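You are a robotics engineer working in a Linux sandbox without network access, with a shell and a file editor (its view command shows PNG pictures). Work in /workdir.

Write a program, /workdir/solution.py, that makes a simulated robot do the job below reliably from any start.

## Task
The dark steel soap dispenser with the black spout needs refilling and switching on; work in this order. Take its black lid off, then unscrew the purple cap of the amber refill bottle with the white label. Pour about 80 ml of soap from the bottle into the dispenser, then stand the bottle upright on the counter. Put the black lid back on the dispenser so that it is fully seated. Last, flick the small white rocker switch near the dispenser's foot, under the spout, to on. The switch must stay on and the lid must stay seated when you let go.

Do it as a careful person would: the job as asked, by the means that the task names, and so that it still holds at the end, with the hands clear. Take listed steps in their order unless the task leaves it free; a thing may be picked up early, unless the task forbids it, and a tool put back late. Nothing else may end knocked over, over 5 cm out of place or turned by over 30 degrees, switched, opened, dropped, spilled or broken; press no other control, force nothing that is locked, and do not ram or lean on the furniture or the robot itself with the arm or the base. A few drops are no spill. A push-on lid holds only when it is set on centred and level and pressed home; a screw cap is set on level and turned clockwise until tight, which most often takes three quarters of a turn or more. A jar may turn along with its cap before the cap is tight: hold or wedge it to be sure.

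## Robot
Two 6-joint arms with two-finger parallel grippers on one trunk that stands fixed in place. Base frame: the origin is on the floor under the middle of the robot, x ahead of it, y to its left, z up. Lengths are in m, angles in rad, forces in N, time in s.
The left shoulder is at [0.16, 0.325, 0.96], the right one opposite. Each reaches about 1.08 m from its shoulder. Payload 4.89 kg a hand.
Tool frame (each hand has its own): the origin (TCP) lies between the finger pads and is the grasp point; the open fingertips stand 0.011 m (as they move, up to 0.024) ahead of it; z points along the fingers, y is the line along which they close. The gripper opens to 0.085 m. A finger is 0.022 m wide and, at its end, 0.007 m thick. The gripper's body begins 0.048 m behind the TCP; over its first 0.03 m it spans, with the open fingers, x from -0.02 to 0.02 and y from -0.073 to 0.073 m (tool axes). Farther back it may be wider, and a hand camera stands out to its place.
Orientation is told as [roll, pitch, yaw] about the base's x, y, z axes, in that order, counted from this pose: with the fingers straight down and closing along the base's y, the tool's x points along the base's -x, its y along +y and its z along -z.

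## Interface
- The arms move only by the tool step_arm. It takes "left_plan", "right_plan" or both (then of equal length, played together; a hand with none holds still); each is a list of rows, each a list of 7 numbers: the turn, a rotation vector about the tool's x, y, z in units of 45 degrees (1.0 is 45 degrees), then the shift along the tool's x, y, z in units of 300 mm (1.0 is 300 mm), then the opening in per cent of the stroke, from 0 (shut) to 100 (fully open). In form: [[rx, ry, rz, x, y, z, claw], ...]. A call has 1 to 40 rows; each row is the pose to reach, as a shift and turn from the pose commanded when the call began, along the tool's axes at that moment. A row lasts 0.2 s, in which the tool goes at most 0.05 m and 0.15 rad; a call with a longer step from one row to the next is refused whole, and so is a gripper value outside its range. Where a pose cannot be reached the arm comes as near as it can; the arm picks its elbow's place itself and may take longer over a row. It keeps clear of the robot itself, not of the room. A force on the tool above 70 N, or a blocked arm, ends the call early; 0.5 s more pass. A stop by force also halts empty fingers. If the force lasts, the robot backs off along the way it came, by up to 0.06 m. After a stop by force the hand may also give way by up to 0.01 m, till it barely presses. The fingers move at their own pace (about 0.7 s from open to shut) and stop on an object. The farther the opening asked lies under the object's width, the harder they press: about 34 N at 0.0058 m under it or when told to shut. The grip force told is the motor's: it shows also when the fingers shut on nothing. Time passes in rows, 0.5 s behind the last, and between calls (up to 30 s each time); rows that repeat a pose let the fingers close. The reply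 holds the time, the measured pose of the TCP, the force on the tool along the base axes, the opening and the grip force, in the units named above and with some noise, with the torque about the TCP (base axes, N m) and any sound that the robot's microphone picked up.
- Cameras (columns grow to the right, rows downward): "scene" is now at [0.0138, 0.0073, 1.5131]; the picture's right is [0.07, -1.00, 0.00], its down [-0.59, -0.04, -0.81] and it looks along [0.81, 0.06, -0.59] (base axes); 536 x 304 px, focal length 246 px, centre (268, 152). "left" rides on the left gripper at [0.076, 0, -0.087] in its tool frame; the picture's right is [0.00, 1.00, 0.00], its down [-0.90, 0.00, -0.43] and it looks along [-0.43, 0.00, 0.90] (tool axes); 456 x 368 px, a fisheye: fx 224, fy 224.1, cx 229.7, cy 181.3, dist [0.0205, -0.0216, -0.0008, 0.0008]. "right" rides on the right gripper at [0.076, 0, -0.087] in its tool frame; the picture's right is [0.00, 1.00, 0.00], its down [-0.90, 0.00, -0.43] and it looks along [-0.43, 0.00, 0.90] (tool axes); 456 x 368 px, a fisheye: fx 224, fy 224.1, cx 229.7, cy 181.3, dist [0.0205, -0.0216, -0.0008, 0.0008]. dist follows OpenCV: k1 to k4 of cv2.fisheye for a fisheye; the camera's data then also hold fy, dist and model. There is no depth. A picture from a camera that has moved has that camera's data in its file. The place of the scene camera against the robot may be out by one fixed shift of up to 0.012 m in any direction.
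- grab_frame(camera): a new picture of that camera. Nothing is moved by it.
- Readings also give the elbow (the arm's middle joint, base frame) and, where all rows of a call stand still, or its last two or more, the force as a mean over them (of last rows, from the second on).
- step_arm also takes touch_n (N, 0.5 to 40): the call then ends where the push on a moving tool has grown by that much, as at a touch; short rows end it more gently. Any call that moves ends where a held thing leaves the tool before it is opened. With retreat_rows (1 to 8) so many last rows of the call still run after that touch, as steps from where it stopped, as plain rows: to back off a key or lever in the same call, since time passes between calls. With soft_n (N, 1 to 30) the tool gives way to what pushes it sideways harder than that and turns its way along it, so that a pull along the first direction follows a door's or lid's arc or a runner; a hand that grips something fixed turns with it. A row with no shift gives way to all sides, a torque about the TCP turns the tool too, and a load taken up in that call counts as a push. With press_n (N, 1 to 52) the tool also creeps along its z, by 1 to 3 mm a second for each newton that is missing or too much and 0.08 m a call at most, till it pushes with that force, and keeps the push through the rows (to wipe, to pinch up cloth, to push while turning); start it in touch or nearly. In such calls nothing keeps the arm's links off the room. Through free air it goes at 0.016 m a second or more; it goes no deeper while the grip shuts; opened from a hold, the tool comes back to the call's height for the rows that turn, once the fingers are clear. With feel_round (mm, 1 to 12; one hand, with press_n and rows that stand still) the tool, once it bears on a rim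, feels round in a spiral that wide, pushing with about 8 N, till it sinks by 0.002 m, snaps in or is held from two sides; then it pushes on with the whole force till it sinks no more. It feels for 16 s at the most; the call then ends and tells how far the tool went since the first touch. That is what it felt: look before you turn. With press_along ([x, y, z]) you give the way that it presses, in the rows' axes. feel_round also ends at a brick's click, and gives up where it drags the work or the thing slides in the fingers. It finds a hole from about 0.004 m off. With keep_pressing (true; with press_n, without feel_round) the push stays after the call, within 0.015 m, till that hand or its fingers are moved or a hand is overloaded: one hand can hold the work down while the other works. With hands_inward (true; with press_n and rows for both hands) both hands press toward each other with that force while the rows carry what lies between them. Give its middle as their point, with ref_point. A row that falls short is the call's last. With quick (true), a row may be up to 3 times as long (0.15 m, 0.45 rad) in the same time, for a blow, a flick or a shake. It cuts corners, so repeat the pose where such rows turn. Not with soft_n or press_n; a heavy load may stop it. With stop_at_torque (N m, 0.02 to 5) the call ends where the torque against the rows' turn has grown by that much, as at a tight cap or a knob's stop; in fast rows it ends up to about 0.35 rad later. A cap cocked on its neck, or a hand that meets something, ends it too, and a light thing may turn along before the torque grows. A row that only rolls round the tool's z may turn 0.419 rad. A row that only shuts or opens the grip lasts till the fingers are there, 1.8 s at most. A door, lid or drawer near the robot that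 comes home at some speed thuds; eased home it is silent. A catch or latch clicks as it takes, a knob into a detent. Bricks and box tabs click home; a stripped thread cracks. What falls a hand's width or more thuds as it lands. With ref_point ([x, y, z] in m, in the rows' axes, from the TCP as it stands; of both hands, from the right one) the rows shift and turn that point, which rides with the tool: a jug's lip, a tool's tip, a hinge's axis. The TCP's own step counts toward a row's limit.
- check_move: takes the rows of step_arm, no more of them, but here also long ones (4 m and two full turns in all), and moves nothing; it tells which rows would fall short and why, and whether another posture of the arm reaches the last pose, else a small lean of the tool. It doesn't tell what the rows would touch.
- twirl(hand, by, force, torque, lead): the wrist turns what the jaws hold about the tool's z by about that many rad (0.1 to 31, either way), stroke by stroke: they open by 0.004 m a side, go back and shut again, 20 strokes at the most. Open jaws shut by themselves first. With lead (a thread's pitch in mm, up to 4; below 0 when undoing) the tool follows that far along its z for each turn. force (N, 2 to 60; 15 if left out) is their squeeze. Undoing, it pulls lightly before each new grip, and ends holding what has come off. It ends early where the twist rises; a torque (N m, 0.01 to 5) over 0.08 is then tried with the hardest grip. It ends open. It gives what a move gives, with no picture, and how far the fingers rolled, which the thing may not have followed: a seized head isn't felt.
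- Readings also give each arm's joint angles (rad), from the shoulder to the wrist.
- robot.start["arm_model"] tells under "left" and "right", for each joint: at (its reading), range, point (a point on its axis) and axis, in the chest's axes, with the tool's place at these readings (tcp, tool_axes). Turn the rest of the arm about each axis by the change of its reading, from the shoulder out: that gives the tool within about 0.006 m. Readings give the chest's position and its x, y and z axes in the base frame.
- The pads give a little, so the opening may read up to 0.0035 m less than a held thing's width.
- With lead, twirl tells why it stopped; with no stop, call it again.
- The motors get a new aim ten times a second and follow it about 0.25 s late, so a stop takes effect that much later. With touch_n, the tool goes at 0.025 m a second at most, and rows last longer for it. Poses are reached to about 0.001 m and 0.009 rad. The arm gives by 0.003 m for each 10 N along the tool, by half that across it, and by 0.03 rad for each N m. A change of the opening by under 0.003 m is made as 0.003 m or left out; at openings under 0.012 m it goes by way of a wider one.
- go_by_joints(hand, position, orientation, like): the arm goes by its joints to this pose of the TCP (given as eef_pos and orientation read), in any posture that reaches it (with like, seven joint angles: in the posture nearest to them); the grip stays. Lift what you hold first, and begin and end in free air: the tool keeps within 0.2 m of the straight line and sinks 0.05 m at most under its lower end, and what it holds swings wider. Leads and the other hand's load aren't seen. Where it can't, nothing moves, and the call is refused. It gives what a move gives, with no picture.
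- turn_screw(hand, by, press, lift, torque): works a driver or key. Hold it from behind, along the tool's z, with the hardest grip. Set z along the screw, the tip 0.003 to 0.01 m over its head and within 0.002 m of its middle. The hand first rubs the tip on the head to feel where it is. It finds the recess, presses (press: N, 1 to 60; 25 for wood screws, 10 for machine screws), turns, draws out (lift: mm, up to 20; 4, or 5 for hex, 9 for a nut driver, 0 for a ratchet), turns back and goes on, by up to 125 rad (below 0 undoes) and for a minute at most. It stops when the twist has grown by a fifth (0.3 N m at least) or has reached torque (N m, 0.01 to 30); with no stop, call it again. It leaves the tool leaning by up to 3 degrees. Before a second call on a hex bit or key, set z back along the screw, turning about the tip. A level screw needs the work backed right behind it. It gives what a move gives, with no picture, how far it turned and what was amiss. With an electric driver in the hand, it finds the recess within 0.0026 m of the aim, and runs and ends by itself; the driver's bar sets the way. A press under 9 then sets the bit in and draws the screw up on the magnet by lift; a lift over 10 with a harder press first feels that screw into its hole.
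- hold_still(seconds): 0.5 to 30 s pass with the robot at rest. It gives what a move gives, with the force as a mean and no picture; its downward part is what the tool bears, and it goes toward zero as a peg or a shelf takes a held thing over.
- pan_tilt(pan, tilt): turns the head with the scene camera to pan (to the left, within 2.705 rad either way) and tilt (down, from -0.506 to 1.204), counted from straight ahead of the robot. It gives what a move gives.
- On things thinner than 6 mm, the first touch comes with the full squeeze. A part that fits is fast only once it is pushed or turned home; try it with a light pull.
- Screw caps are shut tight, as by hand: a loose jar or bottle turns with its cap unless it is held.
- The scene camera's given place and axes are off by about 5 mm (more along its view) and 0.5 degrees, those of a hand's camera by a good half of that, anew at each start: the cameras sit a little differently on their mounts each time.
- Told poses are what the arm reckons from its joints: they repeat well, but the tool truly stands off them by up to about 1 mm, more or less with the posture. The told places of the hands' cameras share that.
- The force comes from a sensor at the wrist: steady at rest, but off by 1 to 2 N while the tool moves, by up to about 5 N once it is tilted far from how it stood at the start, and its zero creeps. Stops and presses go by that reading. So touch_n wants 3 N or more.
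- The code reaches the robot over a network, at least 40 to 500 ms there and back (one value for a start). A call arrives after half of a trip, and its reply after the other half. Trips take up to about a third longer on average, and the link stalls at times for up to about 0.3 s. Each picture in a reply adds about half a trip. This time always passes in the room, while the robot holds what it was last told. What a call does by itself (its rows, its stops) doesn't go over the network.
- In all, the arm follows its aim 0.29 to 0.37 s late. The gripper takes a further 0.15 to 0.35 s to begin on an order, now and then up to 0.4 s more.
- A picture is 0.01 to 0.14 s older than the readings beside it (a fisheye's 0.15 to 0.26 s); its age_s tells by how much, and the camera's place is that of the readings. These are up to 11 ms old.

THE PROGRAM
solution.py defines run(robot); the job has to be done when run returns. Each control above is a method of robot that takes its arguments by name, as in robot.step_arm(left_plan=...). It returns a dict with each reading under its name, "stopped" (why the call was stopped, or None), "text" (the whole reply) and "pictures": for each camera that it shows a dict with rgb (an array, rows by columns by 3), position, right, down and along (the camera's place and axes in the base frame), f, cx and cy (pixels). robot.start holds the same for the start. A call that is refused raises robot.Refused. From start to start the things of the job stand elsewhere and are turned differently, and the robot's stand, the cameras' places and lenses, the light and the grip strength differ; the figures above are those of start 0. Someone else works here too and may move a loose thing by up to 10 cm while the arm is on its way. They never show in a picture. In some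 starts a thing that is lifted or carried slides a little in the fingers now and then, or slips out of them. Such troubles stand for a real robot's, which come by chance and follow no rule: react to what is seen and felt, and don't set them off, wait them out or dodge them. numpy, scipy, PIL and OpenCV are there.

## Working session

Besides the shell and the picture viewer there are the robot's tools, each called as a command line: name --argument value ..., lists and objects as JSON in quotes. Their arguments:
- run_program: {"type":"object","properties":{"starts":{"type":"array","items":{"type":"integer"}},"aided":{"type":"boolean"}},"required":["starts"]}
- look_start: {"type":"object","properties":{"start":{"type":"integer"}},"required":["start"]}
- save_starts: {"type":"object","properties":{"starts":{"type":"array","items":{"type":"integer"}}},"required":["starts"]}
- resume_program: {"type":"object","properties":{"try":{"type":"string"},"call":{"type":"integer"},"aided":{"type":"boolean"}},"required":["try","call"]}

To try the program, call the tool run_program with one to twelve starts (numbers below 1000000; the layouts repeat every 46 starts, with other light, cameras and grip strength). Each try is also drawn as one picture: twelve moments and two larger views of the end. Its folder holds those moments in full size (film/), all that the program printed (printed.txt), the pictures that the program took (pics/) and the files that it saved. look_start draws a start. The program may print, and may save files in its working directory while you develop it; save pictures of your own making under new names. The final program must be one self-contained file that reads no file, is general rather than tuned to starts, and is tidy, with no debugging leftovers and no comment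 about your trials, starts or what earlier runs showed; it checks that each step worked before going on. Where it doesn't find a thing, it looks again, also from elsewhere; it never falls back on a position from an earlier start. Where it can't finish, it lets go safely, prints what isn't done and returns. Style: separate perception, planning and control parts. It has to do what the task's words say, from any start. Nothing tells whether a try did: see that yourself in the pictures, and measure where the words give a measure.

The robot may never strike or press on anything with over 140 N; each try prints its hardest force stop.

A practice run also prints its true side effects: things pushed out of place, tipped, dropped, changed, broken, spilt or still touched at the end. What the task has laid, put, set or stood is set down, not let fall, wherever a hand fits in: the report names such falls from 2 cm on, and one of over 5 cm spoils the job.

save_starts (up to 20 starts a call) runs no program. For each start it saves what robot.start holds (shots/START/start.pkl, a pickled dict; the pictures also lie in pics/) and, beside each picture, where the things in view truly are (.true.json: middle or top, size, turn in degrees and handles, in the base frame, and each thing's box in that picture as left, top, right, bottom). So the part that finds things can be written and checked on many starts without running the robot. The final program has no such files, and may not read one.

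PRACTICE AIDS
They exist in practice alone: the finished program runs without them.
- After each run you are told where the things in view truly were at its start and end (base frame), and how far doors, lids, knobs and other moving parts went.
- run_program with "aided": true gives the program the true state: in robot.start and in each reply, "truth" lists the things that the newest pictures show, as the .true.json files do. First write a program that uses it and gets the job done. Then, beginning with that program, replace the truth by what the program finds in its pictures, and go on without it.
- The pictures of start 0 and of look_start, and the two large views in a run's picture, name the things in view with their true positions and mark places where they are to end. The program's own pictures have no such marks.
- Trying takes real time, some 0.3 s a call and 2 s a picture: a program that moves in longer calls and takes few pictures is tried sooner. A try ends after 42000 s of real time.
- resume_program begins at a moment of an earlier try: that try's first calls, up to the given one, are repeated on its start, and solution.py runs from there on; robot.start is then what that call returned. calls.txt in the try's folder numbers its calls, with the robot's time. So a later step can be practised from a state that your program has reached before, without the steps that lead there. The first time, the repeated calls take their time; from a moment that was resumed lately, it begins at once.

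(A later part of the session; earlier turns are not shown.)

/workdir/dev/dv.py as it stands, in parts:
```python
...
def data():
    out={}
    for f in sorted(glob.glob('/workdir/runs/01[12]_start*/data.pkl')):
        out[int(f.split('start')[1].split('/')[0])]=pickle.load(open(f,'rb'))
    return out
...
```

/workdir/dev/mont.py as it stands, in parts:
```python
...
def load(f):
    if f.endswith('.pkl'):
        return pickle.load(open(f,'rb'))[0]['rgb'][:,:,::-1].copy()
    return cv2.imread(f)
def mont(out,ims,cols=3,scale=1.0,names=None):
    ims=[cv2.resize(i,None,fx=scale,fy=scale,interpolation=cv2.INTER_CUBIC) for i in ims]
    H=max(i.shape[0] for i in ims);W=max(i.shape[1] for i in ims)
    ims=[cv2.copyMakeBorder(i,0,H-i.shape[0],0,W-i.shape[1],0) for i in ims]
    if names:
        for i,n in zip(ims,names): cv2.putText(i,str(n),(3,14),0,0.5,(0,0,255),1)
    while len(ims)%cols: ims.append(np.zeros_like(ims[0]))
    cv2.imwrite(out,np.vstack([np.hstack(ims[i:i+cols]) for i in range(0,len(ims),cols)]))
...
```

View /workdir/v/a.png

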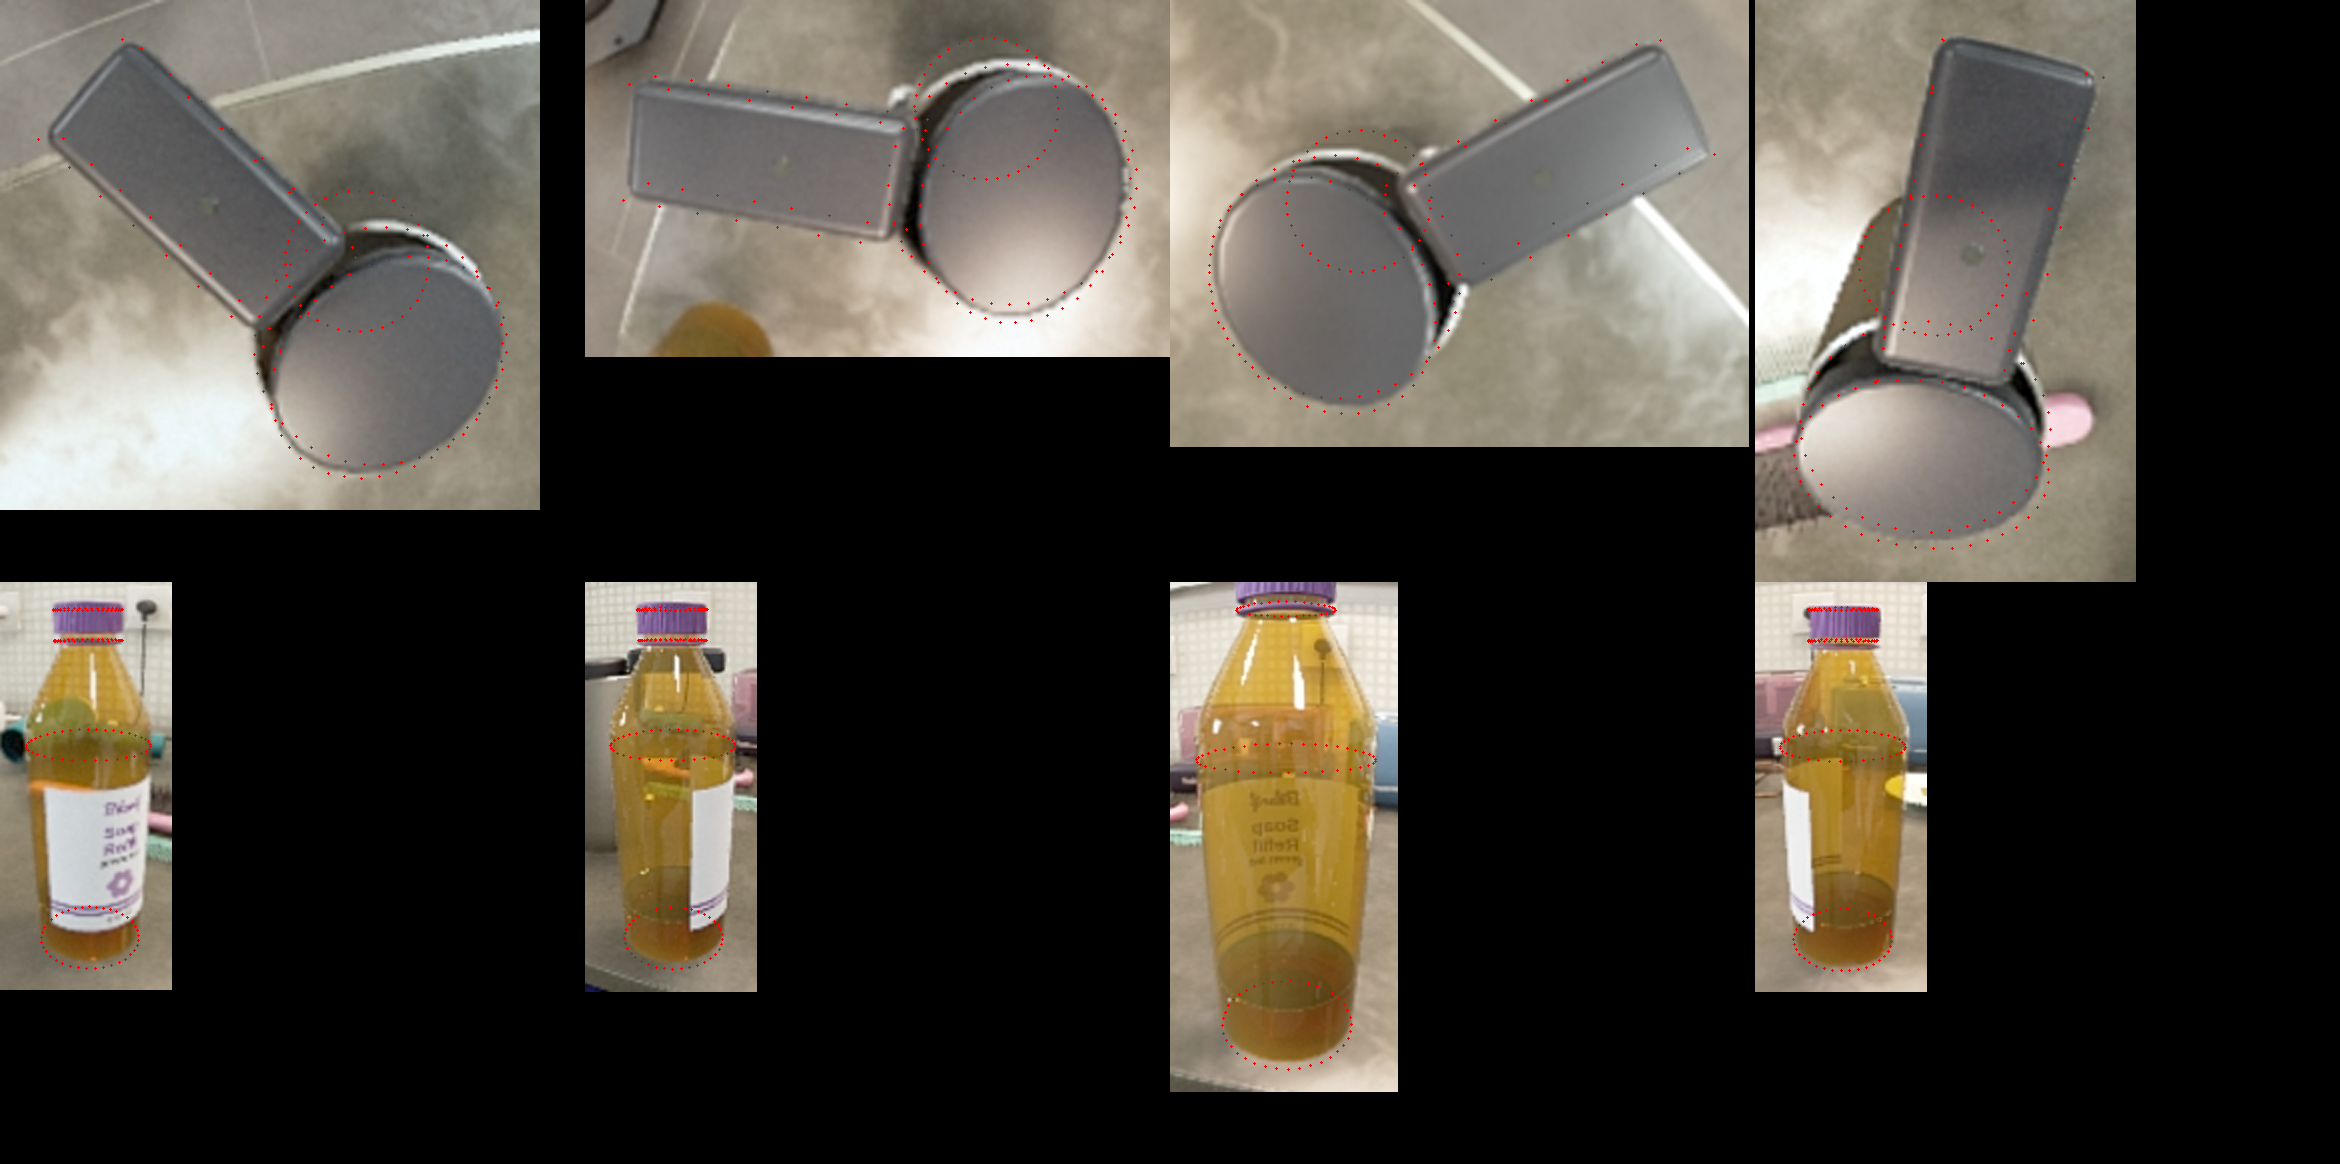

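```bash
cd /workdir; ls dev runs; cat dev/base.py dev/kin.py dev/x.py
```

```text
dev:
base.py
dv.py
e1.py
e2.py
e3.py
e4.py
e5.py
e6.py
e7.py
kin.py
layouts.pkl
mont.py
p_cam.py
shift.pkl
x.py

runs:
002_start1
004_start8
005_start8
006_start8
007_start8
008_start8
009_start8
010_start0
010_start25
010_start8
011_start0
011_start25
011_start8
012_start1
012_start13
012_start16
012_start2
012_start21
012_start27
012_start31
012_start34
012_start4
012_start5
012_start7
012_start9
import numpy as np, cv2, pickle
from scipy.spatial.transform import Rotation as Rot
np.set_printoptions(precision=4, suppress=True, linewidth=200)
R0 = np.diag([-1., 1., -1.])
def unit(v):
    v = np.asarray(v, float); return v / np.linalg.norm(v)
def rotv(v): return Rot.from_rotvec(v).as_matrix()
def logR(R): return Rot.from_matrix(R).as_rotvec()
def Rz(a): return rotv([0, 0, a])
def rpy2R(r): return Rot.from_euler('xyz', r).as_matrix() @ R0
def R2rpy(R): return Rot.from_matrix(R @ R0).as_euler('xyz')
def frame(z, x):
    z = unit(z); x = np.asarray(x, float); x = unit(x - z * (x @ z))
    return np.column_stack([x, np.cross(z, x), z])
def hd(a): return np.array([np.cos(a), np.sin(a), 0.])
def tool(az, tilt):
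    """fingers lean by tilt from straight down toward azimuth az; camera on the upper side if tilt>0"""
    return Rz(az) @ rotv([0, -tilt, 0]) @ R0
UP = np.array([0, 0, 1.])
class Bot:
    def __init__(s, robot):
        s.r = robot; s.last = robot.start; s.cmd = {}; s.claw = {}; s.n = 0
        for h in ('left', 'right'):
            s.cmd[h] = s.pose(h); s.claw[h] = min(100, s.last[h + '_gripper_width'] / 0.085 * 100)
    def pose(s, h): return np.array(s.last[h + '_eef_pos']), rpy2R(s.last[h + '_orientation'])
    def force(s, h): return np.array(s.last[h + '_wrist_force'])
    def torque(s, h): return np.array(s.last[h + '_torque'])
    def width(s, h): return s.last[h + '_gripper_width']
    def sync(s, h): s.cmd[h] = s.pose(h)
    def row(s, h, p, R, c):
        p0, Rc = s.cmd[h]
        return [*map(float, logR(Rc.T @ R) / (np.pi / 4)), *map(float, Rc.T @ (p - p0) / 0.3), float(c)]
    def play(s, paths, **kw):
        n = max(len(v) for v in paths.values())
        paths = {h: list(v) + [v[-1]] * (n - len(v)) for h, v in paths.items()}
        for i in range(0, n, 40):
            a = {h + '_plan': [s.row(h, *w) for w in v[i:i + 40]] for h, v in paths.items()}
            s.last = s.r.step_arm(**a, **kw)
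            for h, v in paths.items():
                w = v[i:i + 40][-1]; s.cmd[h] = (w[0], w[1]); s.claw[h] = w[2]
            if s.last['stopped']:
                print('STOPPED', s.last['stopped'])
                for h in paths: s.sync(h)
                break
        return s.last
    def line(s, h, p, R=None, c=None, v=0.04, w=0.13, start=None):
        p0, Ra = start or s.cmd[h]
        p = np.asarray(p, float); R = Ra if R is None else R; c = s.claw[h] if c is None else c
        rv = logR(Ra.T @ R)
        n = max(1, int(np.ceil(max(np.linalg.norm(p - p0) / v, np.linalg.norm(rv) / w))))
        return [(p0 + (p - p0) * k / n, Ra @ rotv(rv * k / n), c) for k in range(1, n + 1)]
    def move(s, h, p, R=None, c=None, v=0.04, w=0.13, hold=0, **kw):
        L = s.line(h, p, R, c, v, w); L += [L[-1]] * hold
        return s.play({h: L}, **kw)
    def grip(s, h, width):
        p, R = s.cmd[h]
        return s.play({h: [(p, R, np.clip(width / 0.085 * 100, 0, 100))] * 2})
    def snap(s, cam, name=None):
        r = s.r.grab_frame(camera=cam)
        pic = r['pictures'][cam]
        if name: pickle.dump((pic, r.get('truth')), open(name + '.pkl', 'wb'))
        return pic
    def show(s, h, tag=''):
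        p, R = s.pose(h)
        print(tag, 't', s.last['time'], h, p, 'err', (p - s.cmd[h][0]) * 1000, np.degrees(logR(R @ s.cmd[h][1].T)), 'F', s.force(h), 'T', s.torque(h), 'w', s.width(h), s.last[h + '_gripper_force'], [l for l in s.last['text'].split('\n') if not l.startswith(('left', 'right', 'chest', 'head', 'time'))])
CAM_P = np.array([0.076, 0, -0.087]); CAM_TILT = np.arctan2(0.43, 0.9026)
def view_pose(target, az, tilt, dist):
    """tool pose whose camera looks at target along azimuth az, tilt from straight down"""
    R = tool(az, tilt - CAM_TILT)
    al = R @ np.array([-0.4305, 0, 0.9026])
    return np.asarray(target) - al * dist - R @ CAM_P, R
def truth(r, name):
    for t in r.get('truth') or []:
        if t['name'] == name: return t
class Kin:
    def __init__(s, start, h):
        m = start['arm_model'][h]; P = np.array(m['point']); A = np.array(m['axis'])
        s.side = 1.0 if h == 'right' else -1.0
        s.base = P[0] + np.array(start['chest position']); s.range = np.array(m['range'])
        n = A[1]
        flat = lambda v: np.linalg.norm(v - n * (v @ n))
        s.L1 = flat(P[3] - P[1]); s.L2 = flat(P[4] - P[3]); s.d5 = flat(P[6] - P[5]) if 0 else abs((P[6] - P[5]) @ A[5])
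        s.d4 = abs((P[5] - P[0]) @ n); s.d6 = abs((np.array(m['tcp']) - P[5]) @ A[6])
        s.o1 = abs((P[1] - P[0]) @ n); s.o2 = abs((P[4] - P[0]) @ n)
    def fk(s, q):
        h = s.side * q[0]; e = hd(h); n = hd(h + np.pi / 2); inn = s.side * n
        a = q[1]; b = q[1] + q[3]; f = b - q[4]
        el = s.base + s.L1 * (np.sin(a) * e + np.cos(a) * UP)
        w1 = el + s.L2 * (np.sin(b) * e + np.cos(b) * UP)
        u = np.cos(f) * e - np.sin(f) * UP; v = np.sin(f) * e + np.cos(f) * UP
        w2 = w1 + inn * s.d4; w3 = w2 + u * s.d5
        z = -v * np.sin(q[5]) + inn * np.cos(q[5])
        x = rotv(z * s.side * q[6]) @ -u
        return w3 + z * s.d6, np.column_stack([x, np.cross(z, x), z]), dict(el=el, w1=w1, w2=w2, w3=w3, inn=inn, u=u)
    def ik(s, p, R, flip=False):
        z = R[:, 2]; W = p - z * s.d6 - s.base
        r = np.hypot(W[0], W[1])
        if r < s.d4 + 0.05: return None
        h = np.arctan2(W[1], W[0]) - s.side * np.arcsin(s.d4 / r)
        e = hd(h); inn = s.side * hd(h + np.pi / 2)
        q5 = np.arccos(np.clip(z @ inn, -1, 1)) * (-1 if flip else 1)
        if abs(np.sin(q5)) < 1e-3: return None
        f = np.arctan2(-(z @ e) / np.sin(q5), -z[2] / np.sin(q5))
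        u = np.cos(f) * e - np.sin(f) * UP
        w = W - u * s.d5; X, Z = w @ e, w[2]
        c = (X * X + Z * Z - s.L1 ** 2 - s.L2 ** 2) / (2 * s.L1 * s.L2)
        if abs(c) > 1: return None
        q3 = np.arccos(c); q2 = np.arctan2(X, Z) - np.arctan2(s.L2 * np.sin(q3), s.L1 + s.L2 * c)
        mid = s.range[4].mean(); q4 = (q2 + q3 - f - mid + np.pi) % (2 * np.pi) + mid - np.pi
        q6 = s.side * np.arctan2(np.cross(-u, R[:, 0]) @ z, -u @ R[:, 0])
        return np.array([s.side * h, q2, 0, q3, q4, q5, q6])
    def margin(s, q):
        if q is None: return -1
        m = np.minimum(q - s.range[:, 0], s.range[:, 1] - q); return np.delete(m, 2).min()
def side(az, dip): return frame(hd(az) * np.cos(dip) - UP * np.sin(dip), UP)
def joints_to(b, K, h, p, R, flip):
    q = K[h].ik(np.array(p), R, flip)
    b.last = b.r.go_by_joints(hand=h, position=[float(v) for v in p], orientation=[float(v) for v in R2rpy(R)], like=[float(v) for v in q])
    b.cmd[h] = (np.array(p), R)
def mean(b, h, t=1.5):
    b.last = b.r.hold_still(seconds=t); return np.array(b.last[h + '_mean force'])
def extra(b):
    return [l for l in b.last['text'].split('\n') if not l.startswith(('left', 'right', 'chest', 'head', 'time'))]
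def tr(b, cam, *names):
    r = b.r.grab_frame(camera=cam)
    for n in names: print('   TRUTH', truth(r, n))
```

```bash
cd /workdir/dev; cat p_cam.py dv.py e7.py mont.py; cat /tmp/t.py
```

```text
class View:
    """One picture with its camera geometry."""

    def __init__(self, picture, shift=None, hand=None):
        self.rgb = np.asarray(picture["rgb"])
        self.axes = np.column_stack([picture["right"], picture["down"], picture["along"]])
        self.origin = np.array(picture["position"], float)
        if shift is not None:
            self.origin = self.origin + self.axes @ shift
        self.focal = np.array([picture["f"], picture.get("fy", picture["f"])])
        self.centre = np.array([picture["cx"], picture["cy"]]) - PIXEL_ORIGIN
        self.dist = picture["dist"] if picture.get("model") == "fisheye" else None
        self.hand = hand
        self.colour = cv2.GaussianBlur(self.rgb.astype(np.float32), (0, 0), 0.7)
        self.tone = np.log(self.colour + 30.0)
        self.usable = np.ones(self.rgb.shape[:2], np.uint8)

    def project(self, points):
        local = (np.asarray(points, float) - self.origin) @ self.axes
        if self.dist is None:
            return local[..., :2] / np.maximum(local[..., 2:], 1e-3) * self.focal + self.centre
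        radial = np.linalg.norm(local[..., :2], axis=-1, keepdims=True) + 1e-12
        angle = np.arctan2(radial, local[..., 2:])
        return local[..., :2] / radial * self.bend(np.minimum(angle, 1.5)) * self.focal + self.centre

    def bend(self, angle):
        return angle * (1 + sum(k * angle ** (2 * i + 2) for i, k in enumerate(self.dist)))

    def rays(self, pixels):
        flat = (np.asarray(pixels, float) - self.centre) / self.focal
        if self.dist is None:
            local = np.concatenate([flat, np.ones_like(flat[..., :1])], axis=-1)
        else:
            radial = np.linalg.norm(flat, axis=-1, keepdims=True) + 1e-12
            angle = radial.copy()
            for _ in range(6):
                angle += radial - self.bend(angle)
            local = np.concatenate([flat / radial * np.sin(angle), np.cos(angle)], axis=-1)
        return unit(local) @ self.axes.T

    def on_level(self, pixels, z):
        rays = self.rays(pixels)
        return self.origin + rays * (z - self.origin[2]) / rays[..., 2:]

    def sees(self, pixels):
        return sample(self.usable, pixels, cv2.INTER_NEAREST) > 0


def sample(image, pixels, mode=cv2.INTER_LINEAR):
    """Image values at pixel positions of any shape; zero outside the picture."""
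    grid = np.asarray(pixels, np.float32).reshape(-1, 2)
    count = len(grid)
    grid = np.pad(grid, ((0, 256 - count % 256), (0, 0))).reshape(-1, 256, 2)
    values = cv2.remap(image, grid, None, mode).reshape(-1, *image.shape[2:])[:count]
    return values.reshape(np.shape(pixels)[:-1] + image.shape[2:])
import sys,glob,pickle,json,os
sys.path.insert(0,'/workdir/dev')
from mont import mont
exec(open('/workdir/dev/base.py').read())
def unit(v):
    v=np.asarray(v,float); return v/np.linalg.norm(v,axis=-1,keepdims=True)
PIXEL_ORIGIN=0.5
exec(open('/workdir/dev/p_cam.py').read())
def data():
    out={}
    for f in sorted(glob.glob('/workdir/runs/01[12]_start*/data.pkl')):
        out[int(f.split('start')[1].split('/')[0])]=pickle.load(open(f,'rb'))
    return out
def tdisp(T):
    d=T['sensor soap dispenser']; sp=np.radians(d['yaw']-90)
    c=np.array(T['dispenser lid']['centre']) if 'dispenser lid' in T else np.array(d['centre'])-0.038*hd(sp)
    c[2]=0.875; return c,sp
def tbot(T):
    c=np.array(T['soap refill bottle']['centre']); c[2]-=0.099; return c
def overlay(v,P,box=None,k=4,pad=12,col=(0,0,255),gain=1.0):
    uv=v.project(P) if P.shape[-1]==3 else P
    if box is None:
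        lo=np.maximum(uv.min(0)-pad,0).astype(int); hi=np.minimum(uv.max(0)+pad,v.rgb.shape[1::-1]).astype(int)
    else: lo,hi=np.array(box[:2]),np.array(box[2:])
    im=(255*(v.rgb[lo[1]:hi[1],lo[0]:hi[0],::-1]/255.)**(1/gain)).astype(np.uint8)
    im=cv2.resize(im,None,fx=k,fy=k,interpolation=cv2.INTER_CUBIC)
    for u in uv: cv2.circle(im,tuple(np.round((u-lo+0.5)*k-0.5).astype(int).tolist()),1,col,-1)
    return im
def seg(a,b,n=8): return np.linspace(a,b,n)
def run(robot):
    b = Bot(robot); K = {h: Kin(robot.start, h) for h in ('left', 'right')}
    D = {}; T = {}
    def snap(cam, name):
        r = robot.grab_frame(camera=cam); h = 'left' if cam == 'scene' else cam
        for t in r['truth']: T[t['name']] = t
        D[name] = dict(pic=r['pictures'][cam], truth=dict(T), pose=b.pose(h), width=b.width(h))
    def disp():
        d = T['sensor soap dispenser']; sp = np.radians(d['yaw'] - 90)
        c = np.array(d['centre']) - 0.038 * hd(sp); c[2] = 0.875
        return c, sp
    def bot():
        c = np.array(T['soap refill bottle']['centre']); c[2] = 0.875; return c
    for t in robot.start['truth']: T[t['name']] = t
    R = tool(0, np.radians(48) - CAM_TILT); p = np.array([0.54, 0.22, 1.32]) - R @ CAM_P
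    b.play({'left': b.line('left', p, R), 'right': b.line('right', [0.45, -0.45, 1.25])})
    joints_to(b, K, 'right', [0.56, -0.32, 1.15], side(np.radians(15), np.radians(15)), True)
    robot.pan_tilt(pan=0.0, tilt=0.62)
    snap('scene', 'scene'); snap('left', 'sl'); snap('right', 'sr')
    c, sp = disp(); rad = np.arctan2(c[1] - 0.42, c[0] - 0.06) + 0.17
    for k, da in enumerate((-50, 0, 50)):
        for tl in (25, 32, 40, 48, 55):
            p, R = view_pose(c + UP * 0.164 + 0.02 * hd(sp), rad + np.radians(da), np.radians(tl), 0.19)
            p = p + 0.035 * hd(rad + np.radians(da))
            if K['left'].margin(K['left'].ik(p, R)) > 0.25: break
        else: print('no view', da); continue
        b.move('left', p, R, hold=2); snap('left', f'dl{k}')
    b.move('left', [0.55, 0.35, 1.25], tool(0, 0.4))
    snap('right', 'sr2')
    bc = bot(); az = np.arctan2(bc[1] + 0.42, bc[0] - 0.06) - 0.05; R = side(az, np.radians(8)); H = 0.08
    b.move('right', bc + UP * 0.24 - 0.2 * R[:, 2], R)
    b.move('right', bc + UP * H - 0.16 * R[:, 2], R, hold=2); snap('right', 'br0')
    bc = bot()
    b.move('right', bc + UP * 0.055 - 0.09 * R[:, 2], R, hold=2); snap('right', 'br1')
    if np.linalg.norm(bot() - bc) > 0.003:
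        print('MOVED', bc, bot()); bc = bot()
    b.move('right', bc + UP * H - 0.06 * R[:, 2]); b.move('right', bc + UP * H, v=0.02, hold=1); snap('right', 'br2')
    b.grip('right', 0); b.move('right', bc + UP * (H + 0.02), hold=2); snap('right', 'br3'); print(T['soap refill bottle']['centre'], b.width('right'))
    b.move('right', bc + UP * H, hold=1); b.grip('right', 0.085); b.move('right', bc + UP * H - 0.1 * R[:, 2])
    pickle.dump(D, open('data.pkl', 'wb'))
import sys,pickle,cv2,numpy as np
def load(f):
    if f.endswith('.pkl'):
        return pickle.load(open(f,'rb'))[0]['rgb'][:,:,::-1].copy()
    return cv2.imread(f)
def mont(out,ims,cols=3,scale=1.0,names=None):
    ims=[cv2.resize(i,None,fx=scale,fy=scale,interpolation=cv2.INTER_CUBIC) for i in ims]
    H=max(i.shape[0] for i in ims);W=max(i.shape[1] for i in ims)
    ims=[cv2.copyMakeBorder(i,0,H-i.shape[0],0,W-i.shape[1],0) for i in ims]
    if names:
        for i,n in zip(ims,names): cv2.putText(i,str(n),(3,14),0,0.5,(0,0,255),1)
    while len(ims)%cols: ims.append(np.zeros_like(ims[0]))
    cv2.imwrite(out,np.vstack([np.hstack(ims[i:i+cols]) for i in range(0,len(ims),cols)]))
if __name__=='__main__':
    fs=sys.argv[4:]
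    mont(sys.argv[1],[load(f) for f in fs],int(sys.argv[2]),float(sys.argv[3]),[f.split('/')[-1] for f in fs])
exec(open('/workdir/dev/dv.py').read())
from scipy.optimize import least_squares
D=data()
# told mounting
M=[]
for s,d in D.items():
    for n in ('dl1','br0'):
        e=d[n]; v=View(e['pic']); p,R=e['pose']; M.append(np.r_[R.T@(v.origin-p), R.T@v.axes[:,2],R.T@v.axes[:,0], v.focal, v.centre])
M=np.array(M); print(M.mean(0),M.std(0))
def finger(w,q):
    # q: x, y_in, y_out, z_tip, z_back, pad inner y, pad half x, pad tip z
    P=[];T=[];S=[];G=[]
    for sg in(-1,1):
        a=lambda x,y,z:np.array([x,sg*(w/2+y),z])
        x,yi,yo,zt,zb,yp,xp,zp=q
        for g,(A,B,n,s) in enumerate(((a(x,yi,zt),a(x,yi,zb),10,1),(a(x,yo,zt),a(x,yo,zb),10,0),(a(x,yi,zt),a(x,yo,zt),3,0),(a(x,yi,zb),a(x,yo,zb),3,0),(a(xp,yp,zp),a(-xp,yp,zp),6,0),(a(-xp,yp,zp),a(-xp,yp,zb),8,0))):
            u=(np.arange(n)+1)/(n+1); P.append(A+u[:,None]*(B-A)); T.append(np.tile(unit(B-A),(n,1))); G+=[g]*n
    return np.vstack(P),np.vstack(T),np.array(G)
def normals(v,P,T):
    uv=v.project(P); t=unit(v.project(P+1e-4*T)-uv); return uv,np.stack([-t[...,1],t[...,0]],-1),t
def strength(v,uv,n,t,steps):
    at=uv[:,None]+n[:,None]*steps[None,:,None]
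    g=sum(sample(v.tone,at+t[:,None]*k+n[:,None]*.5)-sample(v.tone,at+t[:,None]*k-n[:,None]*.5) for k in(-1,0,1))/3
    return np.linalg.norm(g,axis=-1)
q=np.array([.011,.002,.007,.011,-.0265,0,.011,.011])
E=[(s,n) for s in D for n in ('sl','dl0','dl1','sr','br0','br1')]
V={k:View(D[k[0]][k[1]]['pic']) for k in E}
key=lambda k:(k[0],'r' in k[1])
shift={}
g=np.arange(-.009,.0091,.001)
for k0 in sorted(set(map(key,E))):
    sc=0; C=np.array(np.meshgrid(g,g,g)).reshape(3,-1).T
    for k in E:
        if key(k)!=k0: continue
        e=D[k[0]][k[1]]; p,R=e['pose']; v=V[k]; P,T,G=finger(e['width'],q); P=P@R.T+p; T=T@R.T
        uv,n,t=normals(v,P,T); U=v.project(P[None]-(C@v.axes.T)[:,None])
        gr=np.linalg.norm(sample(v.tone,U+n)-sample(v.tone,U-n),axis=-1); sc=sc+(gr/(gr+.3)).mean(1)
    shift[k0]=C[np.argmax(sc)]
K=sorted(shift)
for it in range(4):
    obs=[]
    for k in E:
        e=D[k[0]][k[1]]; p,R=e['pose']; v=V[k]; P,T,G=finger(e['width'],q); P=P@R.T+p-v.axes@shift[key(k)]; T=T@R.T
        uv,n,t=normals(v,P,T); st=np.arange(-2,2.01,.125); s=strength(v,uv,n,t,st); j=s.argmax(1); ok=(j>0)&(j<len(st)-1)&(s.max(1)>.08)
        obs.append((k,uv+n*st[j][:,None],n,ok))
    def res(x):
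        r=[]
        for k,tg,n,ok in obs:
            e=D[k[0]][k[1]]; p,R=e['pose']; v=V[k]; i=K.index(key(k)); P,T,G=finger(e['width'],x[:8]/1e3)
            r.append((((v.project(P@R.T+p-v.axes@x[8+3*i:11+3*i]/1e3)-tg)*n).sum(1))[ok])
        return np.r_[np.concatenate(r),x[8:]/3,(x[:8]-[11,2,7,11,-26.5,0,11,11])/.5]
    r=least_squares(res,np.r_[q,np.concatenate([shift[k] for k in K])]*1e3,loss='soft_l1',f_scale=.5,max_nfev=6)
    q=r.x[:8]/1e3
    for i,k in enumerate(K): shift[k]=r.x[8+3*i:11+3*i]/1e3
    print(q*1e3,np.median(np.abs(r.fun)))
S=np.array([shift[k] for k in K])*1e3; print(S.mean(0),S.std(0))
pickle.dump(shift,open('/workdir/dev/shift.pkl','wb'))
ims=[]
for s,n in ((8,'dl1'),(2,'dl0'),(7,'dl2'),(4,'dl1'),(13,'br0'),(21,'br0'),(27,'br1'),(31,'br0')):
    e=D[s][n]; v=View(e['pic'],shift[key((s,n))]); c,sp=tdisp(e['truth']); a=np.linspace(0,2*np.pi,40)[:,None]
    circ=lambda ra,rb,z,x=0:np.hstack([x+ra*np.cos(a),rb*np.sin(a),z+0*a])
    if 'dl' in n:
        P=[circ(.028,.035,.164),circ(.036,.036,.15,.002),circ(.036,.036,0,.002)]+[seg([.03,y,z],[.108,y,z]) for y in(-.016,.016) for z in(.155,.172)]
        P=np.vstack(P)@Rz(sp).T+c
        ims.append(overlay(v,P,None,3,gain=1.5))
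    else:
        c=tbot(e['truth']); P=np.vstack([circ(.033,.033,0),circ(.033,.033,.13),circ(.017,.017,.201),circ(.017,.017,.185)])+c
        ims.append(overlay(v,P,None,2,gain=1.5))
mont('/workdir/v/a.png',ims,4)
```

```bash
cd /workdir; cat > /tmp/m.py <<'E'
exec(open('/workdir/dev/dv.py').read())
D=data()
ims=[]
for s in (8,5,21):
    for n in ('scene','sl','sr'): ims.append(D[s][n]['pic']['rgb'][:,:,::-1].copy())
mont('/workdir/v/a.png',ims,3)
ims=[]
for s in (8,5,21):
    for n in ('dl0','dl2','br0','br1'): ims.append(D[s][n]['pic']['rgb'][:,:,::-1].copy())
mont('/workdir/v/b.png',ims,4)
import pickle
for r in pickle.load(open('/workdir/dev/layouts.pkl','rb')): print(r)
E
python3 /tmp/m.py
```

```text
(0, array([0.7949, 0.0617]), np.float64(-0.8726646259971648), array([ 0.745, -0.325]), [1.03, -0.33])
(1, array([0.8087, 0.0844]), np.float64(-1.4835298641951802), array([ 0.736, -0.115]), [1.03, -0.38])
(2, array([0.7459, 0.154 ]), np.float64(-2.8448866807507573), array([ 0.674, -0.039]), [0.98, -0.38])
(3, array([0.8134, 0.1716]), np.float64(-2.3911010752322315), array([ 0.899, -0.265]), [1.08, -0.38])
(4, array([0.8617, 0.0586]), np.float64(-3.595378259108319), array([ 0.74 , -0.281]), [0.98, -0.38])
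(5, array([0.8629, 0.2798]), np.float64(-2.129301687433082), array([ 0.783, -0.023]), [1.03, -0.33])
(6, array([0.8341, 0.0578]), np.float64(-1.0122909661567112), array([ 0.701, -0.107]), [1.03, -0.33])
(7, array([0.7025, 0.1768]), np.float64(-3.473205211468716), array([ 0.819, -0.258]), [0.98, -0.38])
(8, array([0.7541, 0.1183]), np.float64(-2.600540585471551), array([ 0.801, -0.17 ]), [1.03, -0.38])
(9, array([0.8147, 0.1595]), np.float64(-4.694935687864747), array([ 0.722, -0.293]), [1.03, -0.33])
(10, array([0.8923, 0.265 ]), np.float64(-1.8500490071139892), array([ 0.897, -0.245]), [1.08, -0.33])
(11, array([0.8313, 0.1339]), np.float64(-3.036872898470133), array([ 0.845, -0.215]), [1.03, -0.33])
(12, array([0.8691, 0.1666]), np.float64(-0.6457718232379019), array([ 0.76 , -0.254]), [1.08, -0.33])
(13, array([0.738, 0.176]), np.float64(0.8028514559173916), array([0.815, 0.001]), [1.03, -0.33])
(14, array([0.8165, 0.1929]), np.float64(-1.7453292519943295), array([ 0.731, -0.314]), [1.03, -0.33])
(15, array([0.8385, 0.0971]), np.float64(-4.537856055185257), array([ 0.719, -0.389]), [1.03, -0.38])
(16, array([0.7196, 0.1203]), np.float64(-4.39822971502571), array([ 0.725, -0.108]), [0.98, -0.38])
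(17, array([0.7869, 0.1665]), np.float64(-2.9670597283903604), array([ 0.793, -0.378]), [1.03, -0.38])
(18, array([0.7435, 0.1885]), np.float64(0.7853981633974483), array([ 0.831, -0.355]), [1.03, -0.33])
(19, array([0.7465, 0.1572]), np.float64(-0.33161255787892263), array([ 0.772, -0.054]), [0.98, -0.38])
(20, array([0.7317, 0.1256]), np.float64(-0.7155849933176751), array([ 0.736, -0.174]), [0.98, -0.33])
(21, array([0.8202, 0.0322]), np.float64(-1.2217304763960306), array([ 0.711, -0.088]), [1.03, -0.33])
(22, array([0.7844, 0.1871]), np.float64(-1.0821041362364843), array([ 0.791, -0.137]), [1.03, -0.33])
(23, array([0.8395, 0.1675]), np.float64(-0.7853981633974483), array([ 0.722, -0.021]), [1.03, -0.38])
(24, array([0.867 , 0.2271]), np.float64(-2.1642082724729685), array([ 0.838, -0.293]), [1.03, -0.33])
(25, array([0.9379, 0.2907]), np.float64(-0.8726646259971648), array([ 0.928, -0.247]), [1.08, -0.33])
(26, array([0.8187, 0.0507]), np.float64(1.1519173063162575), array([ 0.894, -0.357]), [1.08, -0.38])
(27, array([0.6845, 0.1447]), np.float64(0.03490658503988659), array([ 0.66 , -0.249]), [0.98, -0.33])
(28, array([0.7951, 0.0917]), np.float64(-3.6826447217080354), array([ 0.752, -0.231]), [1.03, -0.33])
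(29, array([0.7684, 0.1389]), np.float64(-0.9250245035569946), array([ 0.746, -0.193]), [1.03, -0.33])
(30, array([0.8374, 0.087 ]), np.float64(-4.34586983746588), array([ 0.809, -0.06 ]), [1.03, -0.38])
(31, array([0.874 , 0.0986]), np.float64(-4.241150082346221), array([ 0.774, -0.301]), [1.08, -0.33])
(32, array([0.7701, 0.1826]), np.float64(-2.652900463031381), array([ 0.651, -0.078]), [0.98, -0.38])
(33, array([0.841 , 0.1696]), np.float64(-3.5081117965086026), array([ 0.865, -0.225]), [1.03, -0.38])
(34, array([0.7666, 0.1319]), np.float64(-3.8048177693476384), array([0.688, 0.002]), [1.03, -0.33])
(35, array([0.7514, 0.1223]), np.float64(-4.258603374866164), array([ 0.766, -0.067]), [0.98, -0.38])
```

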